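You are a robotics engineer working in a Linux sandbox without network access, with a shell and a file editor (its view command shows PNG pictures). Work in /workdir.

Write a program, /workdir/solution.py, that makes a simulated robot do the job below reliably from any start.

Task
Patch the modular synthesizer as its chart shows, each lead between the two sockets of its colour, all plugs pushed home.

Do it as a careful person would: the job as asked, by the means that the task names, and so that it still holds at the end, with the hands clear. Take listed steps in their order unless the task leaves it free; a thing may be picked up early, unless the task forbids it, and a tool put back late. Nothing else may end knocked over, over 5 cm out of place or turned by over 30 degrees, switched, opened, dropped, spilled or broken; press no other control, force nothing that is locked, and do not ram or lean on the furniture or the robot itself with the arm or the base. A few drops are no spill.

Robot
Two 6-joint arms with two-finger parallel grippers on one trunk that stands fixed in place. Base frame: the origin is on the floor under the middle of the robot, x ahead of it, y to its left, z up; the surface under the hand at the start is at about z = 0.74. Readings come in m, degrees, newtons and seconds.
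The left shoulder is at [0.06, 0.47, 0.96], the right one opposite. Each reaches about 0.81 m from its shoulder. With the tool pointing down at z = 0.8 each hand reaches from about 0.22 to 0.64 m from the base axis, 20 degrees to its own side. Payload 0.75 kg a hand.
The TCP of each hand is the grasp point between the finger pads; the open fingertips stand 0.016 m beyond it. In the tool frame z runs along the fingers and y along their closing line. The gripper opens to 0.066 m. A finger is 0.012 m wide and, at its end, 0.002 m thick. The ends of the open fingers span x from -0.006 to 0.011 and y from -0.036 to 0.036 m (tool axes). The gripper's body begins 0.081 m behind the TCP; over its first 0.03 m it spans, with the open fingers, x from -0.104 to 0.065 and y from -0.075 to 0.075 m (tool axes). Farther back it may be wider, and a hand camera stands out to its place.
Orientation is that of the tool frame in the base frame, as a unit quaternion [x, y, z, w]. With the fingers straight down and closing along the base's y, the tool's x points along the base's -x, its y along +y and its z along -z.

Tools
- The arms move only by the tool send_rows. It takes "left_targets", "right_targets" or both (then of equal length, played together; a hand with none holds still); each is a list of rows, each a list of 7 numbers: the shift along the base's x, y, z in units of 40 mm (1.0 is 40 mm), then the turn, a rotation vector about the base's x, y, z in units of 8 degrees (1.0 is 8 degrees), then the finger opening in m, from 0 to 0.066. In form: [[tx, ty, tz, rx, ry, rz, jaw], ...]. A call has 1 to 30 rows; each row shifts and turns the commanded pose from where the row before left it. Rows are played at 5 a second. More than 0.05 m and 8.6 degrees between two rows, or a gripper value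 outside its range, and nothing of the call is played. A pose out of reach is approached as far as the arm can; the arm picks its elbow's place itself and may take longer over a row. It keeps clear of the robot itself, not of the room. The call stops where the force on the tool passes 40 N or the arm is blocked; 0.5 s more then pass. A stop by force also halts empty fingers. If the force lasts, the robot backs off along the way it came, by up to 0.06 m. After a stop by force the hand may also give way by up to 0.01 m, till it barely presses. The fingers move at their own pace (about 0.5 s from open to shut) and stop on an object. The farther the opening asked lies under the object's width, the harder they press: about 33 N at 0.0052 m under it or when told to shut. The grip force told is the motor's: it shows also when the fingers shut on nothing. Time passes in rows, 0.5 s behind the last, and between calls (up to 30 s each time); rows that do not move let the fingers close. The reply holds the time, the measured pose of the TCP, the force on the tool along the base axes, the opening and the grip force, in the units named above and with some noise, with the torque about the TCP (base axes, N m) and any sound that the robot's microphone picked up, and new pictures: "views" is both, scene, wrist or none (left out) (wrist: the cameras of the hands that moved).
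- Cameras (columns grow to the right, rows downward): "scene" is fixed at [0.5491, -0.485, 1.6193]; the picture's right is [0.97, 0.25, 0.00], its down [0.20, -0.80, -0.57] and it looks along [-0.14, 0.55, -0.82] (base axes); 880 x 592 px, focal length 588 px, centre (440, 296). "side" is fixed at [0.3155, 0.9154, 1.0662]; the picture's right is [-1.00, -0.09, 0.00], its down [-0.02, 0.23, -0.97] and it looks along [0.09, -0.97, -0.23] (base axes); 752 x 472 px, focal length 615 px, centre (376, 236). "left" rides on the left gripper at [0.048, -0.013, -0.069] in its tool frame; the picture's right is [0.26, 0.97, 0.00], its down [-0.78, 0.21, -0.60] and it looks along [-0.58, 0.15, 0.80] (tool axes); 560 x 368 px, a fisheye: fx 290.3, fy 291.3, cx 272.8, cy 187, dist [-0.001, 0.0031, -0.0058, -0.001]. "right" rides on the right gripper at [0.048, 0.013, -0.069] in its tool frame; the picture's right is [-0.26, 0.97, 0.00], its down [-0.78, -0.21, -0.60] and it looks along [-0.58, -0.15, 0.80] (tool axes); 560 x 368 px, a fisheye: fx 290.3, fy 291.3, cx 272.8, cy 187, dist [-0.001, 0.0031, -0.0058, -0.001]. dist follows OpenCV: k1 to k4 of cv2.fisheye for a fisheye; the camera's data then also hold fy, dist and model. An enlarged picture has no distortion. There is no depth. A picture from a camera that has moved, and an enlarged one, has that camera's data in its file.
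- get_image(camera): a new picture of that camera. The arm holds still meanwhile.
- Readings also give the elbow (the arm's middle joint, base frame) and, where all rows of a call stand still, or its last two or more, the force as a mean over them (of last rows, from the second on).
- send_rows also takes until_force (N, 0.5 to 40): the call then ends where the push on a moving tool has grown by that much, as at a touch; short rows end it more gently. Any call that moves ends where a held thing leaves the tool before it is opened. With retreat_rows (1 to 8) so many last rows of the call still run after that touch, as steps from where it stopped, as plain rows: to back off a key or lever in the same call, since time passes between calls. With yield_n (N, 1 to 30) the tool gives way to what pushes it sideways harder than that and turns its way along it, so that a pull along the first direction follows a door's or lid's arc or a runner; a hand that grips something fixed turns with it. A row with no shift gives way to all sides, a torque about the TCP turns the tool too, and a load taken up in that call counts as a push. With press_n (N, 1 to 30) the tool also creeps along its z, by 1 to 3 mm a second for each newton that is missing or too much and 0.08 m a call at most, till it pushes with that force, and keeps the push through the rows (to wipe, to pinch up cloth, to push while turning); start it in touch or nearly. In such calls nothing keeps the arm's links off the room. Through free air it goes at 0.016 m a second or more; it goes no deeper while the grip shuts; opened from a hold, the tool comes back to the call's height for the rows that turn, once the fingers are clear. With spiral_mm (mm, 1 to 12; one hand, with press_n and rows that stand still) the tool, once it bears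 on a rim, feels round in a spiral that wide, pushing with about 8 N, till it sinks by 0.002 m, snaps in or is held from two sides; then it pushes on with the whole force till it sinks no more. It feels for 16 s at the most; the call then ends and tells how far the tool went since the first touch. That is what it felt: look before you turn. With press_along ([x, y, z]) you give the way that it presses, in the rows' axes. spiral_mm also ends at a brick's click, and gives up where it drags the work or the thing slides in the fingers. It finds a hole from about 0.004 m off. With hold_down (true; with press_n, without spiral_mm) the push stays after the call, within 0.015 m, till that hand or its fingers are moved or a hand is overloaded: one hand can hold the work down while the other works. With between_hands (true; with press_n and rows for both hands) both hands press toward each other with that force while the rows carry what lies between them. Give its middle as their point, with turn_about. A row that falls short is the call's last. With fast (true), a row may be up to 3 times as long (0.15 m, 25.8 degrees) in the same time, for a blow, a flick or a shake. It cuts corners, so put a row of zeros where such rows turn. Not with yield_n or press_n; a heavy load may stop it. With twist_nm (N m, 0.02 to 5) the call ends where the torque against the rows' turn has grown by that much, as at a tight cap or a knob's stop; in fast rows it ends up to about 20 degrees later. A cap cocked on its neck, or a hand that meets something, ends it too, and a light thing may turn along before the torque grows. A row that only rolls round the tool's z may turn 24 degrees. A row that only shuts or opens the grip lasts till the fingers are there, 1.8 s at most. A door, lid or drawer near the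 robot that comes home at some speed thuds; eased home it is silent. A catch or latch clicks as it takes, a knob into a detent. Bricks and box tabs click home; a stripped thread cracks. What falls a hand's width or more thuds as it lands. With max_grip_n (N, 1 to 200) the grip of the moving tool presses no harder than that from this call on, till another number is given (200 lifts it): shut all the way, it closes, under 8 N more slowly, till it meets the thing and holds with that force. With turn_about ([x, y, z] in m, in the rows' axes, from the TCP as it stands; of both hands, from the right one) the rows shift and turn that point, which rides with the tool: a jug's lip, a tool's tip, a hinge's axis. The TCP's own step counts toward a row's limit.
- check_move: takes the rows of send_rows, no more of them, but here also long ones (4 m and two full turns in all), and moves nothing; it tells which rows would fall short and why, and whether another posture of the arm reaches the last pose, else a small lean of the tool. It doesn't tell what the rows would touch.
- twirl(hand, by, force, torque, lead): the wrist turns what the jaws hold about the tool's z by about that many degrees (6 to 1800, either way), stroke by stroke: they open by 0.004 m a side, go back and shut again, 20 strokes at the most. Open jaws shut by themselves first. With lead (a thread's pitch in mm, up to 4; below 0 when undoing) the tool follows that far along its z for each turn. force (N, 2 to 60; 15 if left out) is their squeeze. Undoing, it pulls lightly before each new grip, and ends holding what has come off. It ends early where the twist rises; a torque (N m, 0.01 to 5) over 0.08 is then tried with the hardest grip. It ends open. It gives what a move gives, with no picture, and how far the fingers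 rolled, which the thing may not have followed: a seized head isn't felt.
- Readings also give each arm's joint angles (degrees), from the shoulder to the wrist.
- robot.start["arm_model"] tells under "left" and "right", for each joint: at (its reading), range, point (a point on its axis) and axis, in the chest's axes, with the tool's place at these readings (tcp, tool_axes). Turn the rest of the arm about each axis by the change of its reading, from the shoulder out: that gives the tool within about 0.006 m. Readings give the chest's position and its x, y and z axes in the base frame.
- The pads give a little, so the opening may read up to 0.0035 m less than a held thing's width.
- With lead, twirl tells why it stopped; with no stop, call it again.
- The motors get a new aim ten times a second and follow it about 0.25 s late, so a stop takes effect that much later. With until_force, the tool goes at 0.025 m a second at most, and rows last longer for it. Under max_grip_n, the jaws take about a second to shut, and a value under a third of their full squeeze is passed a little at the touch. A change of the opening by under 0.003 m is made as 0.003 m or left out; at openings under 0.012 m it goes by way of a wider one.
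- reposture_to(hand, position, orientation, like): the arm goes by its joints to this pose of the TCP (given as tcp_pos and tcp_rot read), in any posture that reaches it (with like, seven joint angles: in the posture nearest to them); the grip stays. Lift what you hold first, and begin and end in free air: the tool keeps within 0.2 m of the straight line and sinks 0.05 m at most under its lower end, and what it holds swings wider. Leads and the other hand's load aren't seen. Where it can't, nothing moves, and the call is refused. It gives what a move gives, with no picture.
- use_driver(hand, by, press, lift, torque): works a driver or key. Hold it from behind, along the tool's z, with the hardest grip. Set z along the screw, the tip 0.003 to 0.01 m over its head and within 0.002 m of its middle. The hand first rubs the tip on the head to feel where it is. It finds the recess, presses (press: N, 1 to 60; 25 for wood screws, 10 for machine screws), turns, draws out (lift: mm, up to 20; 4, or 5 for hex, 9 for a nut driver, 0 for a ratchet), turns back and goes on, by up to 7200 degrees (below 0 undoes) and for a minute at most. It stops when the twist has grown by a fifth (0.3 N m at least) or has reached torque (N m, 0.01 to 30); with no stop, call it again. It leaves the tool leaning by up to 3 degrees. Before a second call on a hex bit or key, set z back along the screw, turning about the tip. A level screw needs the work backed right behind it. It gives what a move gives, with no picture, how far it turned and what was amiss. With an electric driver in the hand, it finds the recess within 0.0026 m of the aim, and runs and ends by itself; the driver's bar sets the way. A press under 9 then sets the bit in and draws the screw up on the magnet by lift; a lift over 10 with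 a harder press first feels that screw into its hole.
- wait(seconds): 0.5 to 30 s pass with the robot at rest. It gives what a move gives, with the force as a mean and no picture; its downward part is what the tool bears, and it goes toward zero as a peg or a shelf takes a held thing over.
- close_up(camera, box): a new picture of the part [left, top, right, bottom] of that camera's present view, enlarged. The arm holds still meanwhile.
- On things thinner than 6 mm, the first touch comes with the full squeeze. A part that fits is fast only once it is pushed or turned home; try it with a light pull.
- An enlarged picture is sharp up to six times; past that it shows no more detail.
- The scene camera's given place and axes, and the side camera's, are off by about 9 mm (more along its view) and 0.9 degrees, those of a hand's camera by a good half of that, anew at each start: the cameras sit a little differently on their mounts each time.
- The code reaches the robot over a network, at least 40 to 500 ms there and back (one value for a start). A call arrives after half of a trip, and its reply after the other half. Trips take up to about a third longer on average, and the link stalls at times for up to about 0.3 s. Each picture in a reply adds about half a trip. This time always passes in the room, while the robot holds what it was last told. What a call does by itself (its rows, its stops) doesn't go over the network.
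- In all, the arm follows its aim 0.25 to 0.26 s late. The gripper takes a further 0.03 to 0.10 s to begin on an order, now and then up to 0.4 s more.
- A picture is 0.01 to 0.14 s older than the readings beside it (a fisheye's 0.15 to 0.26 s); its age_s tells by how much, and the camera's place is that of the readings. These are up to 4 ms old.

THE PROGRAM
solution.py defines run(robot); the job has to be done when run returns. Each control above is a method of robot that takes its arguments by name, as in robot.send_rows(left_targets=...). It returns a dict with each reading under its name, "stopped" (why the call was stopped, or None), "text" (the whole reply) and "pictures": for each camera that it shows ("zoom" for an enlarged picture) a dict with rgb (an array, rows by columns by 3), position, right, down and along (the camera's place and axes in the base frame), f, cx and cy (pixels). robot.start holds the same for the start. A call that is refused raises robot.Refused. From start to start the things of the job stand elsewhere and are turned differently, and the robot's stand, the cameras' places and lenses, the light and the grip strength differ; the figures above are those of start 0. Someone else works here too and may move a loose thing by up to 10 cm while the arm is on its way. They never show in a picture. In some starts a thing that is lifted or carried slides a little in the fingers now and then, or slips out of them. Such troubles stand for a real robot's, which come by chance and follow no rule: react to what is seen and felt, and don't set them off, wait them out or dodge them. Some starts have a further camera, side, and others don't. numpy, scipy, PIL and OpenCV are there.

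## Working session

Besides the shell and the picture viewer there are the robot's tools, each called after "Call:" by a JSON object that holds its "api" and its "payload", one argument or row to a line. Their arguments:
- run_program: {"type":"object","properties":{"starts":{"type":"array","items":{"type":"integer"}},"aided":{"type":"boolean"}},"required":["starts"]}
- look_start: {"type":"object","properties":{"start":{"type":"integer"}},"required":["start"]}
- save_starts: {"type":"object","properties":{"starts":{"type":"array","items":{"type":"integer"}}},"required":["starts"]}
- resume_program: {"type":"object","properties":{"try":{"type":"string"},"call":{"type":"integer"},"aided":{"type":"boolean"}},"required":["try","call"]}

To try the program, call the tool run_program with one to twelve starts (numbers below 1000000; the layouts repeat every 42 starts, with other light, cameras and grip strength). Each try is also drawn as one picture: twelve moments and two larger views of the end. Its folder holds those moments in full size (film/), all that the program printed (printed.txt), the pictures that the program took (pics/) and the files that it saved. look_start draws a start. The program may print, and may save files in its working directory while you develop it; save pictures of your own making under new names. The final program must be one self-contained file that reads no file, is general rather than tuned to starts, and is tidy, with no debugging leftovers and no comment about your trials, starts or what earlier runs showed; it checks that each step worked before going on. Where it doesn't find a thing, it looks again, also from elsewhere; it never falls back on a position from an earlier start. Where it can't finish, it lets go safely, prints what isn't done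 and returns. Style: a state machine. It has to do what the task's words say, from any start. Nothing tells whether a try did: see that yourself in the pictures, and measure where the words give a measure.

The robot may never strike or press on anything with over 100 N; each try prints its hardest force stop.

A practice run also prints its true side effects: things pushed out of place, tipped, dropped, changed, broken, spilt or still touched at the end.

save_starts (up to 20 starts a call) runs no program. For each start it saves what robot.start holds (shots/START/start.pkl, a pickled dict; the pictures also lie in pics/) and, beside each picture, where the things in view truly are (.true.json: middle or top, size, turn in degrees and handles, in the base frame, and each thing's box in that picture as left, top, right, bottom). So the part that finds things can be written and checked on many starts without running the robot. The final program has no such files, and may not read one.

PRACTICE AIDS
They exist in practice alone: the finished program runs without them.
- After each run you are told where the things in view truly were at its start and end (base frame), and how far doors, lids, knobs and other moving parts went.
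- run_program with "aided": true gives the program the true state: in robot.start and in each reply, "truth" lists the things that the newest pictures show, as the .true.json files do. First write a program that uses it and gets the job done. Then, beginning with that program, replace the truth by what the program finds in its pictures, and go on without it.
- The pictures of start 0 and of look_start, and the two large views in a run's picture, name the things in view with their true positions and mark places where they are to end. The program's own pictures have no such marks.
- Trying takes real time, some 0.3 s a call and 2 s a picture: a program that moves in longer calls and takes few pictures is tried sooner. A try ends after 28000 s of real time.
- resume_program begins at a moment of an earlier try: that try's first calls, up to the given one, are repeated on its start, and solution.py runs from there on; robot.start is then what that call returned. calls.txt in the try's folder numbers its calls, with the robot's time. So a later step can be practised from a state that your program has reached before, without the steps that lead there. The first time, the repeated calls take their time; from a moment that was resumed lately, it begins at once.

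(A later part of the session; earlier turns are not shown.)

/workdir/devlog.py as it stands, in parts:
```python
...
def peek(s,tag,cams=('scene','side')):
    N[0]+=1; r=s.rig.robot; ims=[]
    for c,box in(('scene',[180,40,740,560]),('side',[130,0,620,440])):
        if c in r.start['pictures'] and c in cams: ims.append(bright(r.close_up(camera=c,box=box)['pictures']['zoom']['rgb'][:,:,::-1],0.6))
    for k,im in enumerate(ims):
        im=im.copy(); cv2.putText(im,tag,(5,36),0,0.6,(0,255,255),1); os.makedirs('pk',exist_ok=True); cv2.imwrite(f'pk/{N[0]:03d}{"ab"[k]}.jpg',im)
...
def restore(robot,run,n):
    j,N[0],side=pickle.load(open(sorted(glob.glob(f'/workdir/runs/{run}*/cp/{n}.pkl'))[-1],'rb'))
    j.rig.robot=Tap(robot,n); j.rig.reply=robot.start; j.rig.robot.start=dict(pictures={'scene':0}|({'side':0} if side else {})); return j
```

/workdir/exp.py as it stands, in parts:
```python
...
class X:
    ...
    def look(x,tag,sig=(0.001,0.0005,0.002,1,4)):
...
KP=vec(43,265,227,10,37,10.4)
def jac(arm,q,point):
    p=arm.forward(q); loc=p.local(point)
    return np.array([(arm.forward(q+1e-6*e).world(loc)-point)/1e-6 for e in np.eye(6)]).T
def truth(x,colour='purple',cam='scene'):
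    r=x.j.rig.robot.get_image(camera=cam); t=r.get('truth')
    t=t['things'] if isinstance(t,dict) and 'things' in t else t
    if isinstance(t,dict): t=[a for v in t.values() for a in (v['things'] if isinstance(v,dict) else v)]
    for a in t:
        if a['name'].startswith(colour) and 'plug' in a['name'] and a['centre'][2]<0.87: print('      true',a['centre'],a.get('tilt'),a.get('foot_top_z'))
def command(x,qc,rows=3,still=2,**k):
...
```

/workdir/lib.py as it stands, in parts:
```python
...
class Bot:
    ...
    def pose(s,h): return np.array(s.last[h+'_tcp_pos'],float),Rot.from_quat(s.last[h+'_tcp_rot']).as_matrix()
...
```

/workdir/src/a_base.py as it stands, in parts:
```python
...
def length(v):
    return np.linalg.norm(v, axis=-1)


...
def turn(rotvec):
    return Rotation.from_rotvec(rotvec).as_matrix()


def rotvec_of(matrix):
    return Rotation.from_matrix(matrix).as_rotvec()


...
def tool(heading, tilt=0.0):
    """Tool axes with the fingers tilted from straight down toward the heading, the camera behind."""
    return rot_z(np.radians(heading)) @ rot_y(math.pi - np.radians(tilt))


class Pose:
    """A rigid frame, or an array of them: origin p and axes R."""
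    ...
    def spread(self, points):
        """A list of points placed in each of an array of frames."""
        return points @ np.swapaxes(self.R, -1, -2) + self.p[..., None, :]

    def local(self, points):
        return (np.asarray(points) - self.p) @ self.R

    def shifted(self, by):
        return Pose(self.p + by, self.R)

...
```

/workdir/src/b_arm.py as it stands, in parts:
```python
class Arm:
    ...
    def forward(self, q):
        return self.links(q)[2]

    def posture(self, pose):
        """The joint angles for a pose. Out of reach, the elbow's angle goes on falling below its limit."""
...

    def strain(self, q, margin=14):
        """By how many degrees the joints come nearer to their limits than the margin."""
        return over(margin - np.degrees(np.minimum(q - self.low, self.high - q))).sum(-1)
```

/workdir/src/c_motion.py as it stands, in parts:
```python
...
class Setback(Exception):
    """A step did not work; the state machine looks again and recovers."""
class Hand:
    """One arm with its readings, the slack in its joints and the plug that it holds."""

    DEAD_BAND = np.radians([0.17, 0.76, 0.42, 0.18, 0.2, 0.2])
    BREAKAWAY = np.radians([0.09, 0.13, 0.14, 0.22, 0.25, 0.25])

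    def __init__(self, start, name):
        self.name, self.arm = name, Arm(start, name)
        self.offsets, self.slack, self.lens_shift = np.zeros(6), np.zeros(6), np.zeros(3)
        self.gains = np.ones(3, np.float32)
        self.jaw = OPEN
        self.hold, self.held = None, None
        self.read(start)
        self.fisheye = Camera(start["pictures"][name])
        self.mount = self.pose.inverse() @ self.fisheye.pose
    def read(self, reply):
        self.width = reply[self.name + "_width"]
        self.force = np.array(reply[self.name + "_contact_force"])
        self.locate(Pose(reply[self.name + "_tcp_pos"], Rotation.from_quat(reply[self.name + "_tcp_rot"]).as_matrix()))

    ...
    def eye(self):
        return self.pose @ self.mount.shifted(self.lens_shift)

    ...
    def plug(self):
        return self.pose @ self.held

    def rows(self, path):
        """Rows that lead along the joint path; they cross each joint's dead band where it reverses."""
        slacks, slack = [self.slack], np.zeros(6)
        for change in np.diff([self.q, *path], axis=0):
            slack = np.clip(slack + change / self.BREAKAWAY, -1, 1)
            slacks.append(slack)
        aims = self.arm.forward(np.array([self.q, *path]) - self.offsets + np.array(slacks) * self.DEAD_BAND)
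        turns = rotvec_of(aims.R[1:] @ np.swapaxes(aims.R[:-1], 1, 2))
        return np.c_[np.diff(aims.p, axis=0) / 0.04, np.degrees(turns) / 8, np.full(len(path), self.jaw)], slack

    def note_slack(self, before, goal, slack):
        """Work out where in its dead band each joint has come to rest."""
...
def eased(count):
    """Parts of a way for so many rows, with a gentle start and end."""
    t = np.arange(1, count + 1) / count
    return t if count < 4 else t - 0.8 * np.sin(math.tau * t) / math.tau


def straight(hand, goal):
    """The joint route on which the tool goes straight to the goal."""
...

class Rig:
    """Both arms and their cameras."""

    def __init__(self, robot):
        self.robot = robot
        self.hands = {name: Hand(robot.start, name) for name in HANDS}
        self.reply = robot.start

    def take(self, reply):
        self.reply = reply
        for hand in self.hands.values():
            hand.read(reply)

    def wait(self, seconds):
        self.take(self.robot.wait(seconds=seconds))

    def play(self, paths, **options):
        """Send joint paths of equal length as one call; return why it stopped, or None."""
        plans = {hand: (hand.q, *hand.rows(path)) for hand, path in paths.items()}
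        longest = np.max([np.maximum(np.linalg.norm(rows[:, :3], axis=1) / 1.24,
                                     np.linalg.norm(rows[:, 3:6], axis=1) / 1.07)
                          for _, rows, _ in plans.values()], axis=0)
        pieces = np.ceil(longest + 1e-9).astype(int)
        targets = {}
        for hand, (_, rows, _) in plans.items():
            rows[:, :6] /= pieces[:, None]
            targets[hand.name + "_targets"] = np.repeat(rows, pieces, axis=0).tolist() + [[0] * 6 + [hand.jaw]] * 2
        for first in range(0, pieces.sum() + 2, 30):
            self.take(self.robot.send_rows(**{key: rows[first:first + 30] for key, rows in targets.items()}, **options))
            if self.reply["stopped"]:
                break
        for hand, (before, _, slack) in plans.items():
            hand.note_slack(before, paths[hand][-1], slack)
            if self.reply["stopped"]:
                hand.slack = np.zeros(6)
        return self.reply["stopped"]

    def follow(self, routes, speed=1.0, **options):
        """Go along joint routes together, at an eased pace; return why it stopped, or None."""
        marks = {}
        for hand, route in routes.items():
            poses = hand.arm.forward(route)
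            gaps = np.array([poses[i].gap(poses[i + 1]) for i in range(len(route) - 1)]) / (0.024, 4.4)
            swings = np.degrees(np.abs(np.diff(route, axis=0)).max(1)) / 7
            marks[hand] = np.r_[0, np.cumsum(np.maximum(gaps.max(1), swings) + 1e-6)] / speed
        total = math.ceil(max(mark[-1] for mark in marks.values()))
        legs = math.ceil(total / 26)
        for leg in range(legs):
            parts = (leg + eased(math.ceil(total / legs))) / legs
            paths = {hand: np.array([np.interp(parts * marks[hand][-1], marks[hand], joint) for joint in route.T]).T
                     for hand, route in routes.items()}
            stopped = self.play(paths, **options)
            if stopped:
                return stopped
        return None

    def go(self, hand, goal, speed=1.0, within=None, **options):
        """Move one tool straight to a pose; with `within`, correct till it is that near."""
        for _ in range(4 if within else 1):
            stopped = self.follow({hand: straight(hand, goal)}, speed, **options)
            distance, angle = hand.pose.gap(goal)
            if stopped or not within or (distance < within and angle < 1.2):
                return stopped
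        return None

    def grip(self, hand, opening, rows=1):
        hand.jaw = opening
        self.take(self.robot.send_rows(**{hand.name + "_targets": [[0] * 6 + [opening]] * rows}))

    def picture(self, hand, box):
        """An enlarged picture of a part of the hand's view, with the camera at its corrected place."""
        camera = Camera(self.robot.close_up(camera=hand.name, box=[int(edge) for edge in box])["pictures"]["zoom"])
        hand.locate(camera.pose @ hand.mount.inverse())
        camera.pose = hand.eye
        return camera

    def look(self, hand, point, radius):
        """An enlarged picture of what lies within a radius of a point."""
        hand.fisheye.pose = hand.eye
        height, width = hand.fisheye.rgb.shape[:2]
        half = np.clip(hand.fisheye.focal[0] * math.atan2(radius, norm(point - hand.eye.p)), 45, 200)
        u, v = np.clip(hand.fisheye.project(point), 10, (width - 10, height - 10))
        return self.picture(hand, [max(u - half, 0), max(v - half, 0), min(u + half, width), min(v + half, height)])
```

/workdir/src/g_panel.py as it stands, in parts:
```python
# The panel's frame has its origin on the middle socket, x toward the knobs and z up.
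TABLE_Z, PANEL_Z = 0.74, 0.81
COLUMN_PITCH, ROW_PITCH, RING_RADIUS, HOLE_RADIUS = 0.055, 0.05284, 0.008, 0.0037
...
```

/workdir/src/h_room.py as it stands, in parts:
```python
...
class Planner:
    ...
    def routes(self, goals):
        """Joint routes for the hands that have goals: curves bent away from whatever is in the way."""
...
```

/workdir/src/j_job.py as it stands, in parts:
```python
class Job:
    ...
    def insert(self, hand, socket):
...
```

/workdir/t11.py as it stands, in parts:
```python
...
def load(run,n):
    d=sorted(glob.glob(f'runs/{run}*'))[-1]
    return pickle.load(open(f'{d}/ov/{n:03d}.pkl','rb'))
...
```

```bash
cd /workdir && cat > t17.py <<'E'
from exp import *
import sys
run=sys.argv[1]
j,_,_=pickle.load(open('runs/018_start0/cp/121.pkl','rb')); h=j.hands[1]
L=pickle.load(open(glob.glob(f'runs/{run}*/log.pkl')[0],'rb'))
cmd=h.arm.forward(h.q-h.offsets)
for n,name,k,r in L:
    if name!='send_rows': continue
    for row in k['right_targets']:
        cmd=Pose(cmd.p+0.04*np.array(row[:3]),turn(np.radians(8*np.array(row[3:6])))@cmd.R)
    told=Pose(r['right_tcp_pos'],Rotation.from_quat(r['right_tcp_rot']).as_matrix())
    q=h.arm.posture(told); qc=h.arm.posture(cmd)
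    Jf=np.vstack([jac(h.arm,q,told.p),np.array([rotvec_of(h.arm.forward(q+1e-6*e).R@told.R.T)/1e-6 for e in np.eye(6)]).T])
    W=np.r_[r.get('right_mean force',r['right_contact_force']),r['right_ft_torque']]
    tau=-Jf.T@W
    print(n,'q',np.degrees(q)[[1,2,4]].round(2),'dq',np.degrees(qc-q).round(2),'tau',tau.round(2),'K',(tau/(qc-q))[[1,2,4]].round(0))
    if r['stopped']: break
E
python t17.py 019
```

```text
123 q [43.02 68.93 39.27] dq [ 0.08  0.86  0.39 -0.03  1.14  0.03] tau [ 0.09  4.24  3.51 -0.06  1.61 -0.05] K [282. 520.  81.]
126 q [42.99 68.94 39.62] dq [0.07 1.68 1.01 0.09 1.65 0.01] tau [0.06 8.69 8.2  0.06 3.53 0.01] K [296. 463. 123.]
129 q [42.91 68.96 39.9 ] dq [ 0.12  2.25  1.42 -0.11  2.31  0.07] tau [-0.12  9.4   9.56  0.08  4.51  0.03] K [239. 386. 112.]
132 q [42.9  69.07 39.96] dq [ 0.04  2.76  1.72  0.14  3.03 -0.2 ] tau [ 0.13 12.01 13.4   0.03  6.57 -0.02] K [249. 447. 124.]
135 q [42.94 69.54 41.23] dq [ 0.09  3.21  1.72 -0.03  2.59  0.01] tau [ 0.01 13.18 13.04 -0.06  5.98 -0.08] K [235. 434. 133.]
138 q [43.29 70.23 43.33] dq [ 0.03  3.42  1.8   0.03  2.03 -0.09] tau [-0.17 15.74 12.88  0.16  4.88  0.08] K [264. 409. 138.]
```

```bash
cd /workdir && sed -i 's/^KP=.*/KP=vec(100,260,430,100,125,50)/' exp.py && cat > solution.py <<'E'
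import sys
sys.path.insert(0,'/workdir')
from exp import *
def run(robot):
    j=restore(robot,'018',121); x=X(j,(2,0)); h=x.hand; x.qc=h.q.copy(); q0=h.q.copy(); p0=h.pose
    for F in (4,8,12,16,20,24,28):
        J=jac(h.arm,h.q,h.plug.p); tau=J.T@vec(0,0,-F)
        q=h.arm.posture(p0.shifted((h.pose.p-p0.p)*UP))
        x.command(q+tau/KP+np.clip(tau/0.5,-1,1)*h.DEAD_BAND*0.8); x.look(f'F{F}'); x.truth(); print('     tcp',((h.pose.p-p0.p)@rot_z(np.radians(x.heading))*1e3).round(1))
    x.command(h.q.copy()); x.look('relax'); x.truth(); j.peek('a')
E
```

```text
(no output)
```

Call:
{"api": "resume_program", "payload": {
  "try": "018_start0",
  "call": 121,
  "aided": true
}}

```text
start 0: the program ran to its end; ended at 194 s after 26 calls; force stops 0; side effects: sy purple b is still touched; sy purple a is still touched; picture: runs/020_start0/film.png
truly, at the start (base frame, m): red synthesizer lead middle [0.281, 0.341, 0.743]; red synthesizer plug middle [0.272, 0.24, 0.747], turned 42.0 degrees; red synthesizer plug middle [0.312, 0.244, 0.747], turned 159.0 degrees; yellow synthesizer lead middle [0.265, -0.291, 0.743]; yellow synthesizer plug middle [0.253, -0.19, 0.747], turned 121.0 degrees; yellow synthesizer plug middle [0.293, -0.193, 0.747], turned 51.0 degrees; blue synthesizer lead middle [0.392, 0.373, 0.743]; blue synthesizer plug middle [0.359, 0.276, 0.747], turned 27.0 degrees; blue synthesizer plug middle [0.398, 0.271, 0.747], turned 144.0 degrees; white synthesizer lead middle [0.434, -0.294, 0.743]; white synthesizer plug middle [0.406, -0.196, 0.747], turned 131.0 degrees; white synthesizer plug middle [0.446, -0.193, 0.747], turned 60.0 degrees; purple synthesizer lead middle [0.454, 0.357, 0.743]; purple synthesizer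 plug middle [0.446, 0.255, 0.747], turned 42.0 degrees; purple synthesizer plug middle [0.486, 0.26, 0.747], turned 159.0 degrees; orange synthesizer lead middle [0.517, -0.295, 0.743]
truly, at the end (base frame, m): red synthesizer lead middle [0.281, 0.341, 0.743]; red synthesizer plug middle [0.272, 0.24, 0.747], turned 42.0 degrees; red synthesizer plug middle [0.312, 0.244, 0.747], turned 159.0 degrees; yellow synthesizer lead middle [0.265, -0.291, 0.743]; yellow synthesizer plug middle [0.253, -0.19, 0.747], turned 121.0 degrees; yellow synthesizer plug middle [0.293, -0.193, 0.747], turned 51.0 degrees; blue synthesizer lead middle [0.392, 0.373, 0.743]; blue synthesizer plug middle [0.359, 0.276, 0.747], turned 27.0 degrees; blue synthesizer plug middle [0.398, 0.271, 0.747], turned 144.0 degrees; white synthesizer lead middle [0.434, -0.294, 0.743]; white synthesizer plug middle [0.406, -0.196, 0.747], turned 131.0 degrees; white synthesizer plug middle [0.446, -0.193, 0.747], turned 60.0 degrees; purple synthesizer lead middle [0.52, 0.044, 0.926]; purple synthesizer plug middle [0.523, 0.154, 0.932], turned 68.0 degrees; purple synthesizer plug middle [0.446, 0.017, 0.821], turned 166.0 degrees; orange synthesizer lead middle [0.517, -0.295, 0.743]
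   model F [-3.4 -0.3  7.7] T [ 0.12 -0.95  0.09] read [ 2.3 -0.1  9.6] [ 0.11 -0.47 -0.01]
37 F4 tip [ -1.1   0.  -18.5] ax [-1.3 -0.1] held [12.2  0.  22.3] 30.8 0.51 n 1.9 F [-8.8 -0.6  6.3] 0.0125
      true [0.447, 0.018, 0.832] 1 [0.797, 0.867]
     tcp [-0.   0.1 -0. ]
   model F [-12.8   0.4   9.7] T [-0.27 -3.36 -0.18] read [ 1.  -0.1 12.4] [ 0.14 -0.26 -0.04]
38 F8 tip [ -1.8   0.2 -19.2] ax [-2.8  0.2] held [12.2 -0.  22.8] 32.4 0.47 n 1.9 F [-1.3  0.7 11.4] 0.0125
      true [0.447, 0.018, 0.832] 1 [0.797, 0.867]
     tcp [-0.  -0.1 -0.5]
   model F [-2.  -0.9 15.2] T [ 0.43 -0.91  0.42] read [-5.   0.5 13.9] [ 0.02 -0.43 -0.01]
39 F12 tip [ -1.3   0.1 -20. ] ax [-2.5  0.2] held [11.9 -0.1 23.1] 32.0 0.49 n 1.9 F [-6.8  0.1 14.5] 0.0125
      true [0.447, 0.018, 0.831] 1 [0.796, 0.866]
     tcp [-0.1 -0.1 -1. ]
   model F [-6.2  1.4 12.9] T [-0.94 -2.95 -0.85] read [ 4.  -0.3 13.4] [ 0.17  0.03 -0.03]
40 F16 tip [ -0.9  -0.3 -27.4] ax [-1.  -0.1] held [11.3 -0.2 23.6] 30.1 0.32 n 1.1 F [ 3.8 -0.6 12.6] 0.0125
      true [0.446, 0.017, 0.824] 1 [0.789, 0.859]
     tcp [-1.2  0.1 -8. ]
   ex [('heard', 'snap')]
   model F [-2.1 -0.  21.9] T [-0.01 -0.84 -0.09] read [ 7.7  0.2 21.6] [-0.1   0.34  0.  ]
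41 F20 tip [ -0.3  -0.1 -30.2] ax [-0.3  0.1] held [11.  -0.2 23.6] 29.4 0.34 n 1.0 F [ 7.9 -0.3 21.9] 0.0125
      true [0.446, 0.017, 0.821] 1 [0.786, 0.856]
     tcp [ -1.4  -0.1 -11.2]
   model F [-13.9   0.3  26.7] T [-0.11 -3.08 -0.17] read [-5.8  0.  25.6] [-0.01 -0.21  0.02]
42 F24 tip [ -0.4   0.  -30.3] ax [-0.8  0.3] held [10.7 -0.1 22.9] 30.2 0.3 n 0.9 F [-7.2  0.2 25.5] 0.0125
      true [0.446, 0.017, 0.821] 0 [0.786, 0.856]
     tcp [ -1.1  -0.  -12. ]
   model F [-23.6   0.5  29.1] T [-0.16 -5.33 -0.18] read [-2.9 -0.3 27.8] [ 0.09  0.15 -0.02]
43 F28 tip [ -0.5  -0.1 -30.3] ax [-1.1  0.2] held [ 9.8 -0.2 21.6] 30.5 0.25 n 0.9 F [-2.5  0.2 27.8] 0.0125
      true [0.446, 0.017, 0.821] 0 [0.786, 0.856]
     tcp [ -1.   -0.2 -13.6]
   model F [-1.5 -1.5 -0.5] T [ 0.96 -0.38  0.77] read [-1.6  0.3  0.6] [ 0.13  0.35 -0.04]
44 relax tip [ -0.6  -0.2 -30.4] ax [-1.2  0.2] held [ 9.7 -0.2 21.4] 30.5 0.26 n 0.9 F [ 0.1 -0.4  0.7] 0.0125
      true [0.446, 0.017, 0.821] 0 [0.786, 0.856]
```

```bash
cd /workdir
grep -n "" runs/020_start0/calls.txt | tail -12 | cut -c1-150
cat > solution.py <<'E'
import sys
sys.path.insert(0,'/workdir')
from exp import *
def run(robot):
    j=restore(robot,'018',121); x=X(j,(2,0)); h=x.hand; x.qc=h.q.copy(); q0=h.q.copy(); p0=h.pose
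    import io,contextlib
    with contextlib.redirect_stdout(io.StringIO()):
      for F in (16,22,22):
        J=jac(h.arm,h.q,h.plug.p); tau=J.T@vec(0,0,-F)
        q=h.arm.posture(p0.shifted((h.pose.p-p0.p)*UP))
        x.command(q+tau/KP+np.clip(tau/0.5,-1,1)*h.DEAD_BAND*0.8); print(j.rig.reply.get('heard'),file=sys.stderr)
      x.command(h.q.copy()); q1=h.q.copy()
      for d in ((1.5,0,0,0,0,0),(-1.5,0,0,0,0,0),(0,0,0,1.5,0,0),(0,0,0,-1.5,0,0),(0,0,0,0,0,3),(0,0,0,0,0,-3),(0,0,0,0,0,0)):
        x.command(q1+np.radians(d),still=4)
    x.truth(); p0=h.pose
    for F in (8,12,16,20,24):
        J=jac(h.arm,h.q,h.plug.p); tau=J.T@vec(0,0,F)
        q=h.arm.posture(p0.shifted((h.pose.p-p0.p)*UP))
        x.command(q+tau/KP+np.clip(tau/0.5,-1,1)*h.DEAD_BAND*0.8); x.truth(); print(F,'     tcp',((h.pose.p-p0.p)@rot_z(np.radians(x.heading))*1e3).round(1))
        if (h.pose.p-p0.p)[2]>0.012: break
E
sed -i 's/(tau\/(qc-q))\[\[1,2,4\]\]/(tau\/(qc-q))/' t17.py
```

```text
136:136 187.9 s get_image
137:137 189.6 s send_rows
138:138 189.7 s close_up
139:139 189.9 s get_image
140:140 191.6 s send_rows
141:141 191.6 s close_up
142:142 191.9 s get_image
143:143 193.6 s send_rows
144:144 193.6 s close_up
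145:145 193.9 s get_image
146:146 194.0 s close_up
147:147 194.2 s close_up
```

Call:
{"api": "resume_program", "payload": {
  "try": "018_start0",
  "call": 121,
  "aided": true
}}

```text
start 0: the program ran to its end; ended at 207 s after 22 calls; force stops 0; side effects: sy purple b is still touched; sy purple a is still touched; picture: runs/021_start0/film.png
truly, at the start (base frame, m): red synthesizer lead middle [0.281, 0.341, 0.743]; red synthesizer plug middle [0.272, 0.24, 0.747], turned 42.0 degrees; red synthesizer plug middle [0.312, 0.244, 0.747], turned 159.0 degrees; yellow synthesizer lead middle [0.265, -0.291, 0.743]; yellow synthesizer plug middle [0.253, -0.19, 0.747], turned 121.0 degrees; yellow synthesizer plug middle [0.293, -0.193, 0.747], turned 51.0 degrees; blue synthesizer lead middle [0.392, 0.373, 0.743]; blue synthesizer plug middle [0.359, 0.276, 0.747], turned 27.0 degrees; blue synthesizer plug middle [0.398, 0.271, 0.747], turned 144.0 degrees; white synthesizer lead middle [0.434, -0.294, 0.743]; white synthesizer plug middle [0.406, -0.196, 0.747], turned 131.0 degrees; white synthesizer plug middle [0.446, -0.193, 0.747], turned 60.0 degrees; purple synthesizer lead middle [0.454, 0.357, 0.743]; purple synthesizer plug middle [0.446, 0.255, 0.747], turned 42.0 degrees; purple synthesizer plug middle [0.486, 0.26, 0.747], turned 159.0 degrees; orange synthesizer lead middle [0.517, -0.295, 0.743]
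truly, at the end (base frame, m): red synthesizer lead middle [0.281, 0.341, 0.743]; red synthesizer plug middle [0.272, 0.24, 0.747], turned 42.0 degrees; red synthesizer plug middle [0.312, 0.244, 0.747], turned 159.0 degrees; yellow synthesizer lead middle [0.265, -0.291, 0.743]; yellow synthesizer plug middle [0.253, -0.19, 0.747], turned 121.0 degrees; yellow synthesizer plug middle [0.293, -0.193, 0.747], turned 51.0 degrees; blue synthesizer lead middle [0.392, 0.373, 0.743]; blue synthesizer plug middle [0.359, 0.276, 0.747], turned 27.0 degrees; blue synthesizer plug middle [0.398, 0.271, 0.747], turned 144.0 degrees; white synthesizer lead middle [0.434, -0.294, 0.743]; white synthesizer plug middle [0.406, -0.196, 0.747], turned 131.0 degrees; white synthesizer plug middle [0.446, -0.193, 0.747], turned 60.0 degrees; purple synthesizer lead middle [0.522, 0.044, 0.927]; purple synthesizer plug middle [0.523, 0.154, 0.931], turned 68.0 degrees; purple synthesizer plug middle [0.447, 0.018, 0.824], turned 166.0 degrees; orange synthesizer lead middle [0.517, -0.295, 0.743]
None
snap
None
      true [0.447, 0.018, 0.821] 0 [0.786, 0.856]
   model F [ -4.4  -1.  -12.7] T [ 0.86 -0.73  0.59] read [ -3.    0.  -11.1] [ 0.06 -0.33 -0.05]
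      true [0.447, 0.018, 0.821] 0 [0.786, 0.856]
8      tcp [-0.1 -0.1  0.1]
   model F [ -9.6   0.3 -17.8] T [-0.02 -2.23 -0.07] read [  9.5   0.2 -11.9] [-0.08  0.51  0.03]
      true [0.447, 0.018, 0.822] 1 [0.787, 0.857]
12      tcp [0.4 0.2 0.6]
   model F [ -3.6   1.2 -20.7] T [-0.71 -0.78 -0.63] read [ -4.6  -0.2 -16.2] [ 0.15 -0.15 -0.04]
      true [0.447, 0.018, 0.823] 1 [0.788, 0.858]
16      tcp [0.4 0.1 1.4]
   model F [ -3.5   2.4 -25.2] T [-1.45 -1.04 -1.29] read [  9.7  -0.4 -17.2] [ 0.11  0.53 -0.02]
      true [0.447, 0.018, 0.824] 2 [0.788, 0.859]
20      tcp [0.8 0.3 2.4]
   model F [  1.4   2.5 -29.4] T [-1.54 -0.18 -1.42] read [ 10.7   0.5 -20.8] [-0.03  0.38  0.04]
      true [0.447, 0.018, 0.824] 2 [0.789, 0.859]
24      tcp [1.  0.3 2.9]
```

```bash
cd /workdir && python t17.py 021 | cut -c1-200
```

```text
122 q [43.73 68.82 39.33] dq [ 0.09  2.15  1.07 -0.09  1.04  0.07] tau [ 0.25  9.5   7.12 -0.04  2.37 -0.08] K [156. 254. 380.  27. 130. -58.]
123 q [44.06 69.1  38.59] dq [ 0.08  3.27  1.4  -0.02  1.08  0.07] tau [ 0.12 14.53  9.36 -0.04  2.54 -0.05] K [ 81. 255. 382. 109. 135. -47.]
124 q [44.05 69.4  37.99] dq [-0.02  3.65  1.27  0.34  1.14 -0.37] tau [ 0.17 16.25 10.8  -0.07  3.1  -0.11] K [-419.  255.  487.  -11.  155.   16.]
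125 q [44.08 69.38 37.98] dq [-0.01 -0.03  0.02  0.01  0.01 -0.01] tau [ 0.04  2.31  2.39 -0.01  0.8  -0.02] K [ -348. -3962.  6126.   -95.  4170.   123.]
126 q [44.03 69.47 37.88] dq [ 1.43  0.06 -0.09  0.23  0.1  -0.05] tau [1.53 0.35 0.04 0.45 0.09 0.09] K [ 61. 343. -25. 112.  53. -99.]
127 q [44.07 69.4  37.94] dq [-1.47  0.01 -0.01 -0.13  0.04 -0.05] tau [-1.84  0.11 -0.11 -0.24 -0.07  0.1 ] K [  72.  497.  451.  107. -111. -123.]
128 q [44.06 69.42 37.92] dq [ 0.29  0.03 -0.04  0.25  0.06  0.19] tau [0.15 0.14 0.36 0.28 0.01 0.15] K [  30.  329. -533.   66.   10.   47.]
129 q [44.   69.6  37.66] dq [-0.27  0.08 -0.22 -0.38  0.31 -0.4 ] tau [-0.17  0.76  0.97 -0.32  0.4  -0.19] K [  36.  514. -257.   49.   72.   28.]
130 q [43.99 69.61 37.66] dq [-0.    0.1  -0.23  0.33  0.32  0.3 ] tau [-0.17  0.35  0.35  0.18  0.12  0.15] K [2263.  211.  -87.   32.   22.   28.]
131 q [44.03 69.4  37.99] dq [-0.05  0.05 -0.02  0.02 -0.01 -0.95] tau [-0.36 -1.55 -2.43 -0.17 -1.08 -0.05] K [  403. -1827.  7943.  -419.  7238.     3.]
132 q [44.03 69.41 37.94] dq [-0.02  0.05 -0.03  0.16  0.03  0.14] tau [ 0.02 -0.09 -0.58 -0.01 -0.19  0.02] K [ -49. -107. 1154.   -4. -317.    7.]
134 q [44.03 69.38 38.01] dq [ 0.05 -1.7  -0.71 -0.25 -0.59  0.1 ] tau [ 0.03 -6.95 -4.68 -0.1  -1.26 -0.08] K [ 33. 234. 380.  24. 122. -44.]
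136 q [43.98 69.44 37.81] dq [-0.01 -2.21 -0.97 -0.04 -0.55 -0.09] tau [-0.2  -6.8  -2.15  0.04  0.01  0.07] K [1547.  176.  128.  -53.   -1.  -44.]
138 q [43.95 69.32 38.  ] dq [-0.04 -2.78 -1.07  0.13 -0.87 -0.24] tau [  0.21 -10.47  -7.21  -0.16  -2.2   -0.11] K [-326.  216.  386.  -72.  145.   26.]
140 q [43.88 69.28 38.  ] dq [-0.08 -3.33 -1.25  0.27 -0.95 -0.49] tau [  0.22 -10.1   -4.1   -0.1   -0.5   -0.06] K [-155.  174.  187.  -22.   30.    8.]
142 q [43.88 69.17 38.14] dq [-0.09 -3.97 -1.38  0.28 -1.14 -0.55] tau [ -0.41 -12.09  -5.    -0.07  -0.51   0.06] K [277. 174. 207. -14.  25.  -6.]
```

```bash
cd /workdir && ls runs/021_start0/pics | tail -8; ls runs/021_start0/film; python - <<'E'
import cv2,glob,numpy as np
fs=sorted(glob.glob('runs/021_start0/pics/*scene.png')); print(fs)
a=cv2.imread(fs[-6]);b=cv2.imread(fs[-1])
d=np.clip(np.abs(cv2.GaussianBlur(a,(0,0),1).astype(int)-cv2.GaussianBlur(b,(0,0),1))*6,0,255).astype(np.uint8)
cv2.imwrite('v/m.png',cv2.resize(np.hstack([b[230:430,330:600],d[230:430,330:600]]),None,fx=2,fy=2))
E
```

```text
165_scene.json
165_scene.png
167_scene.json
167_scene.png
169_scene.json
169_scene.png
171_scene.json
171_scene.png
00_171s.png
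01_181s.png
02_192s.png
03_192s.png
04_199s.png
05_200s.png
06_202s.png
07_204s.png
08_206s.png
09_206s.png
10_207s.png
11_207s.png
['runs/021_start0/pics/161_scene.png', 'runs/021_start0/pics/163_scene.png', 'runs/021_start0/pics/165_scene.png', 'runs/021_start0/pics/167_scene.png', 'runs/021_start0/pics/169_scene.png', 'runs/021_start0/pics/171_scene.png']
```

View /workdir/v/m.png

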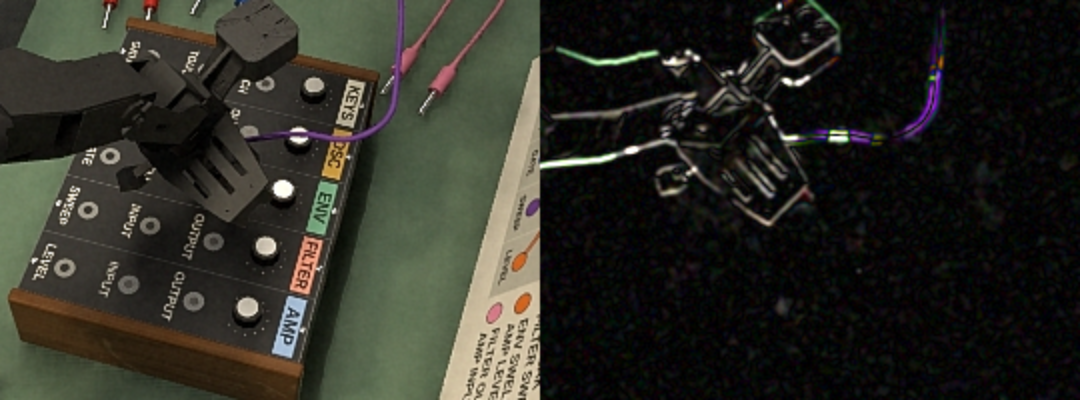

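```bash
cd /workdir
python - <<'E'
import re
p='src/b_arm.py'; s=open(p).read()
s=s.replace('''    def strain(self''','''    def torques(self, q, point, force):
        """The joints' torques that put a force on a point that rides with the tool."""
        moved = self.forward(q + 1e-6 * np.eye(6)).spread(self.forward(q).local(point)[None])[:, 0]
        return (moved - point) @ force / 1e-6

    def strain(self''')
open(p,'w').write(s)

p='src/c_motion.py'; s=open(p).read()
s=s.replace('''    BREAKAWAY = np.radians([0.09, 0.13, 0.14, 0.22, 0.25, 0.25])
''','''    BREAKAWAY = np.radians([0.09, 0.13, 0.14, 0.22, 0.25, 0.25])
    STIFFNESS = vec(65, 255, 385, 80, 130, 35)
''')
s=s.replace('''        aims = self.arm.forward(np.array([self.q, *path]) - self.offsets + np.array(slacks) * self.DEAD_BAND)
        turns = rotvec_of(aims.R[1:] @ np.swapaxes(aims.R[:-1], 1, 2))
        return np.c_[np.diff(aims.p, axis=0) / 0.04, np.degrees(turns) / 8, np.full(len(path), self.jaw)], slack
''','''        return self.steps(np.array([self.q, *path]) + np.array(slacks) * self.DEAD_BAND), slack

    def steps(self, aims):
        """Rows that take the motors' aim from each of these postures to the next."""
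        poses = self.arm.forward(aims - self.offsets)
        turns = rotvec_of(poses.R[1:] @ np.swapaxes(poses.R[:-1], 1, 2))
        return np.c_[np.diff(poses.p, axis=0) / 0.04, np.degrees(turns) / 8, np.full(len(turns), self.jaw)]

    def still(self, count):
        return [[0] * 6 + [self.jaw]] * count
''')
a=s.index('class Rig:'); b=s.index('    def picture(self')
s=s[:a]+'''class Rig:
    """Both arms and their cameras."""

    def __init__(self, robot):
        self.robot = robot
        self.hands = [Hand(robot.start, name) for name in HANDS]
        self.snaps = 0

    def take(self, reply):
        """Take in the readings of a reply."""
        self.snaps += "snap" in str(reply.get("heard"))
        for hand in self.hands:
            hand.read(reply)
        for hand in self.hands:
            if hand.hold and hand.width < 0.0025:
                hand.hold = None
                raise Setback(f"the plug slipped out of the {hand.name} hand")

    def send(self, rows, **options):
        """Play rows for one or both hands; only a call that feels its way may stop early."""
        reply = self.robot.send_rows(**{hand.name + "_targets": targets for hand, targets in rows.items()}, **options)
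        if reply["stopped"]:
            for hand in rows:
                hand.slack = np.zeros(6)
        self.take(reply)
        if reply["stopped"] and not options:
            raise Setback(reply["stopped"])

    def wait(self, seconds):
        self.take(self.robot.wait(seconds=seconds))

    def play(self, paths):
        """Go along joint paths of equal length, and let the arms come to rest."""
        plans = {hand: (hand.q, *hand.rows(path)) for hand, path in paths.items()}
        longest = np.max([np.maximum(length(rows[:, :3]) / 1.24, length(rows[:, 3:6]) / 1.07)
                          for _, rows, _ in plans.values()], axis=0)
        pieces = np.ceil(longest + 1e-9).astype(int)
        targets = {}
        for hand, (_, rows, _) in plans.items():
            rows[:, :6] /= pieces[:, None]
            targets[hand] = np.repeat(rows, pieces, axis=0).tolist() + hand.still(2)
        for first in range(0, pieces.sum() + 2, 30):
            self.send({hand: rows[first:first + 30] for hand, rows in targets.items()})
        for hand, (before, _, slack) in plans.items():
            hand.note_slack(before, paths[hand][-1], slack)

    def follow(self, routes, speed=1.0):
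        """Go along joint routes together, at an eased pace."""
        marks = {}
        for hand, route in routes.items():
            poses = hand.arm.forward(route)
            gaps = np.array([poses[i].gap(poses[i + 1]) for i in range(len(route) - 1)]) / (0.024, 4.4)
            swings = np.degrees(np.abs(np.diff(route, axis=0)).max(1)) / 7
            marks[hand] = np.r_[0, np.cumsum(np.maximum(gaps.max(1), swings) + 1e-6)] / speed
        total = math.ceil(max(mark[-1] for mark in marks.values()))
        legs = math.ceil(total / 26)
        for leg in range(legs):
            parts = (leg + eased(math.ceil(total / legs))) / legs
            self.play({hand: np.array([np.interp(parts * marks[hand][-1], marks[hand], joint) for joint in route.T]).T
                       for hand, route in routes.items()})

    def go(self, hand, goal, speed=1.0):
        """Move one tool straight to a pose."""
        self.follow({hand: straight(hand, goal)}, speed)

    def grip(self, hand, opening, rows=1):
        hand.jaw = opening
        self.send({hand: hand.still(rows)})

    def feel_down(self, hand):
        """Lower the held plug till it bears, and feel round for the hole."""
        self.send({hand: hand.still(15)}, press_n=8, press_along=[0, 0, -1], spiral_mm=3)
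        hand.slack = np.zeros(6)

    def push_down(self, hand, pose, force):
        """Push the held plug straight down from a pose: each joint aims beyond it by what that force bends it."""
        torques = hand.arm.torques(hand.q, hand.plug.p, -force * UP)
        aim = hand.arm.posture(pose) + torques / hand.STIFFNESS + 0.8 * np.clip(2 * torques, -1, 1) * hand.DEAD_BAND
        self.send({hand: hand.steps(np.linspace(hand.q + hand.slack * hand.DEAD_BAND, aim, 5)).tolist() + hand.still(2)})
        hand.slack = (aim - hand.q) / hand.DEAD_BAND

'''+s[b:]
open(p,'w').write(s)

p='src/g_panel.py'; s=open(p).read()
s=s.replace('TABLE_Z, PANEL_Z = 0.74, 0.81','TABLE_Z, PANEL_Z = 0.74, 0.816')
open(p,'w').write(s)
E
python - <<'E'
import json,glob
for n in range(30):
    d=json.load(open(f'/workdir/shots/{n}/pics/000_scene.true.json'))
    print(n,{t['foot_top_z'][0] for t in d['things'] if 'foot_top_z' in t},end='; ')
E
```

```text
0 {0.74}; 1 {0.74, 0.738, 0.739}; 2 {0.74}; 3 {0.74}; 4 {0.74}; 5 {0.739, 0.74}; 6 {0.739, 0.74, 0.738}; 7 {0.739, 0.74}; 8 {0.74}; 9 {0.74}; 10 {0.74}; 11 {0.739, 0.738, 0.74}; 12 {0.74}; 13 {0.74, 0.739}; 14 {0.74}; 15 {0.74}; 16 {0.74}; 17 {0.74, 0.739, 0.738}; 18 {0.74, 0.739, 0.738}; 19 {0.74}; 20 {0.74}; 21 {0.74}; 22 {0.74}; 23 {0.74}; 24 {0.74}; 25 {0.738, 0.739, 0.74}; 26 {0.74}; 27 {0.74}; 28 {0.74}; 29 {0.74, 0.739, 0.737}; 
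```

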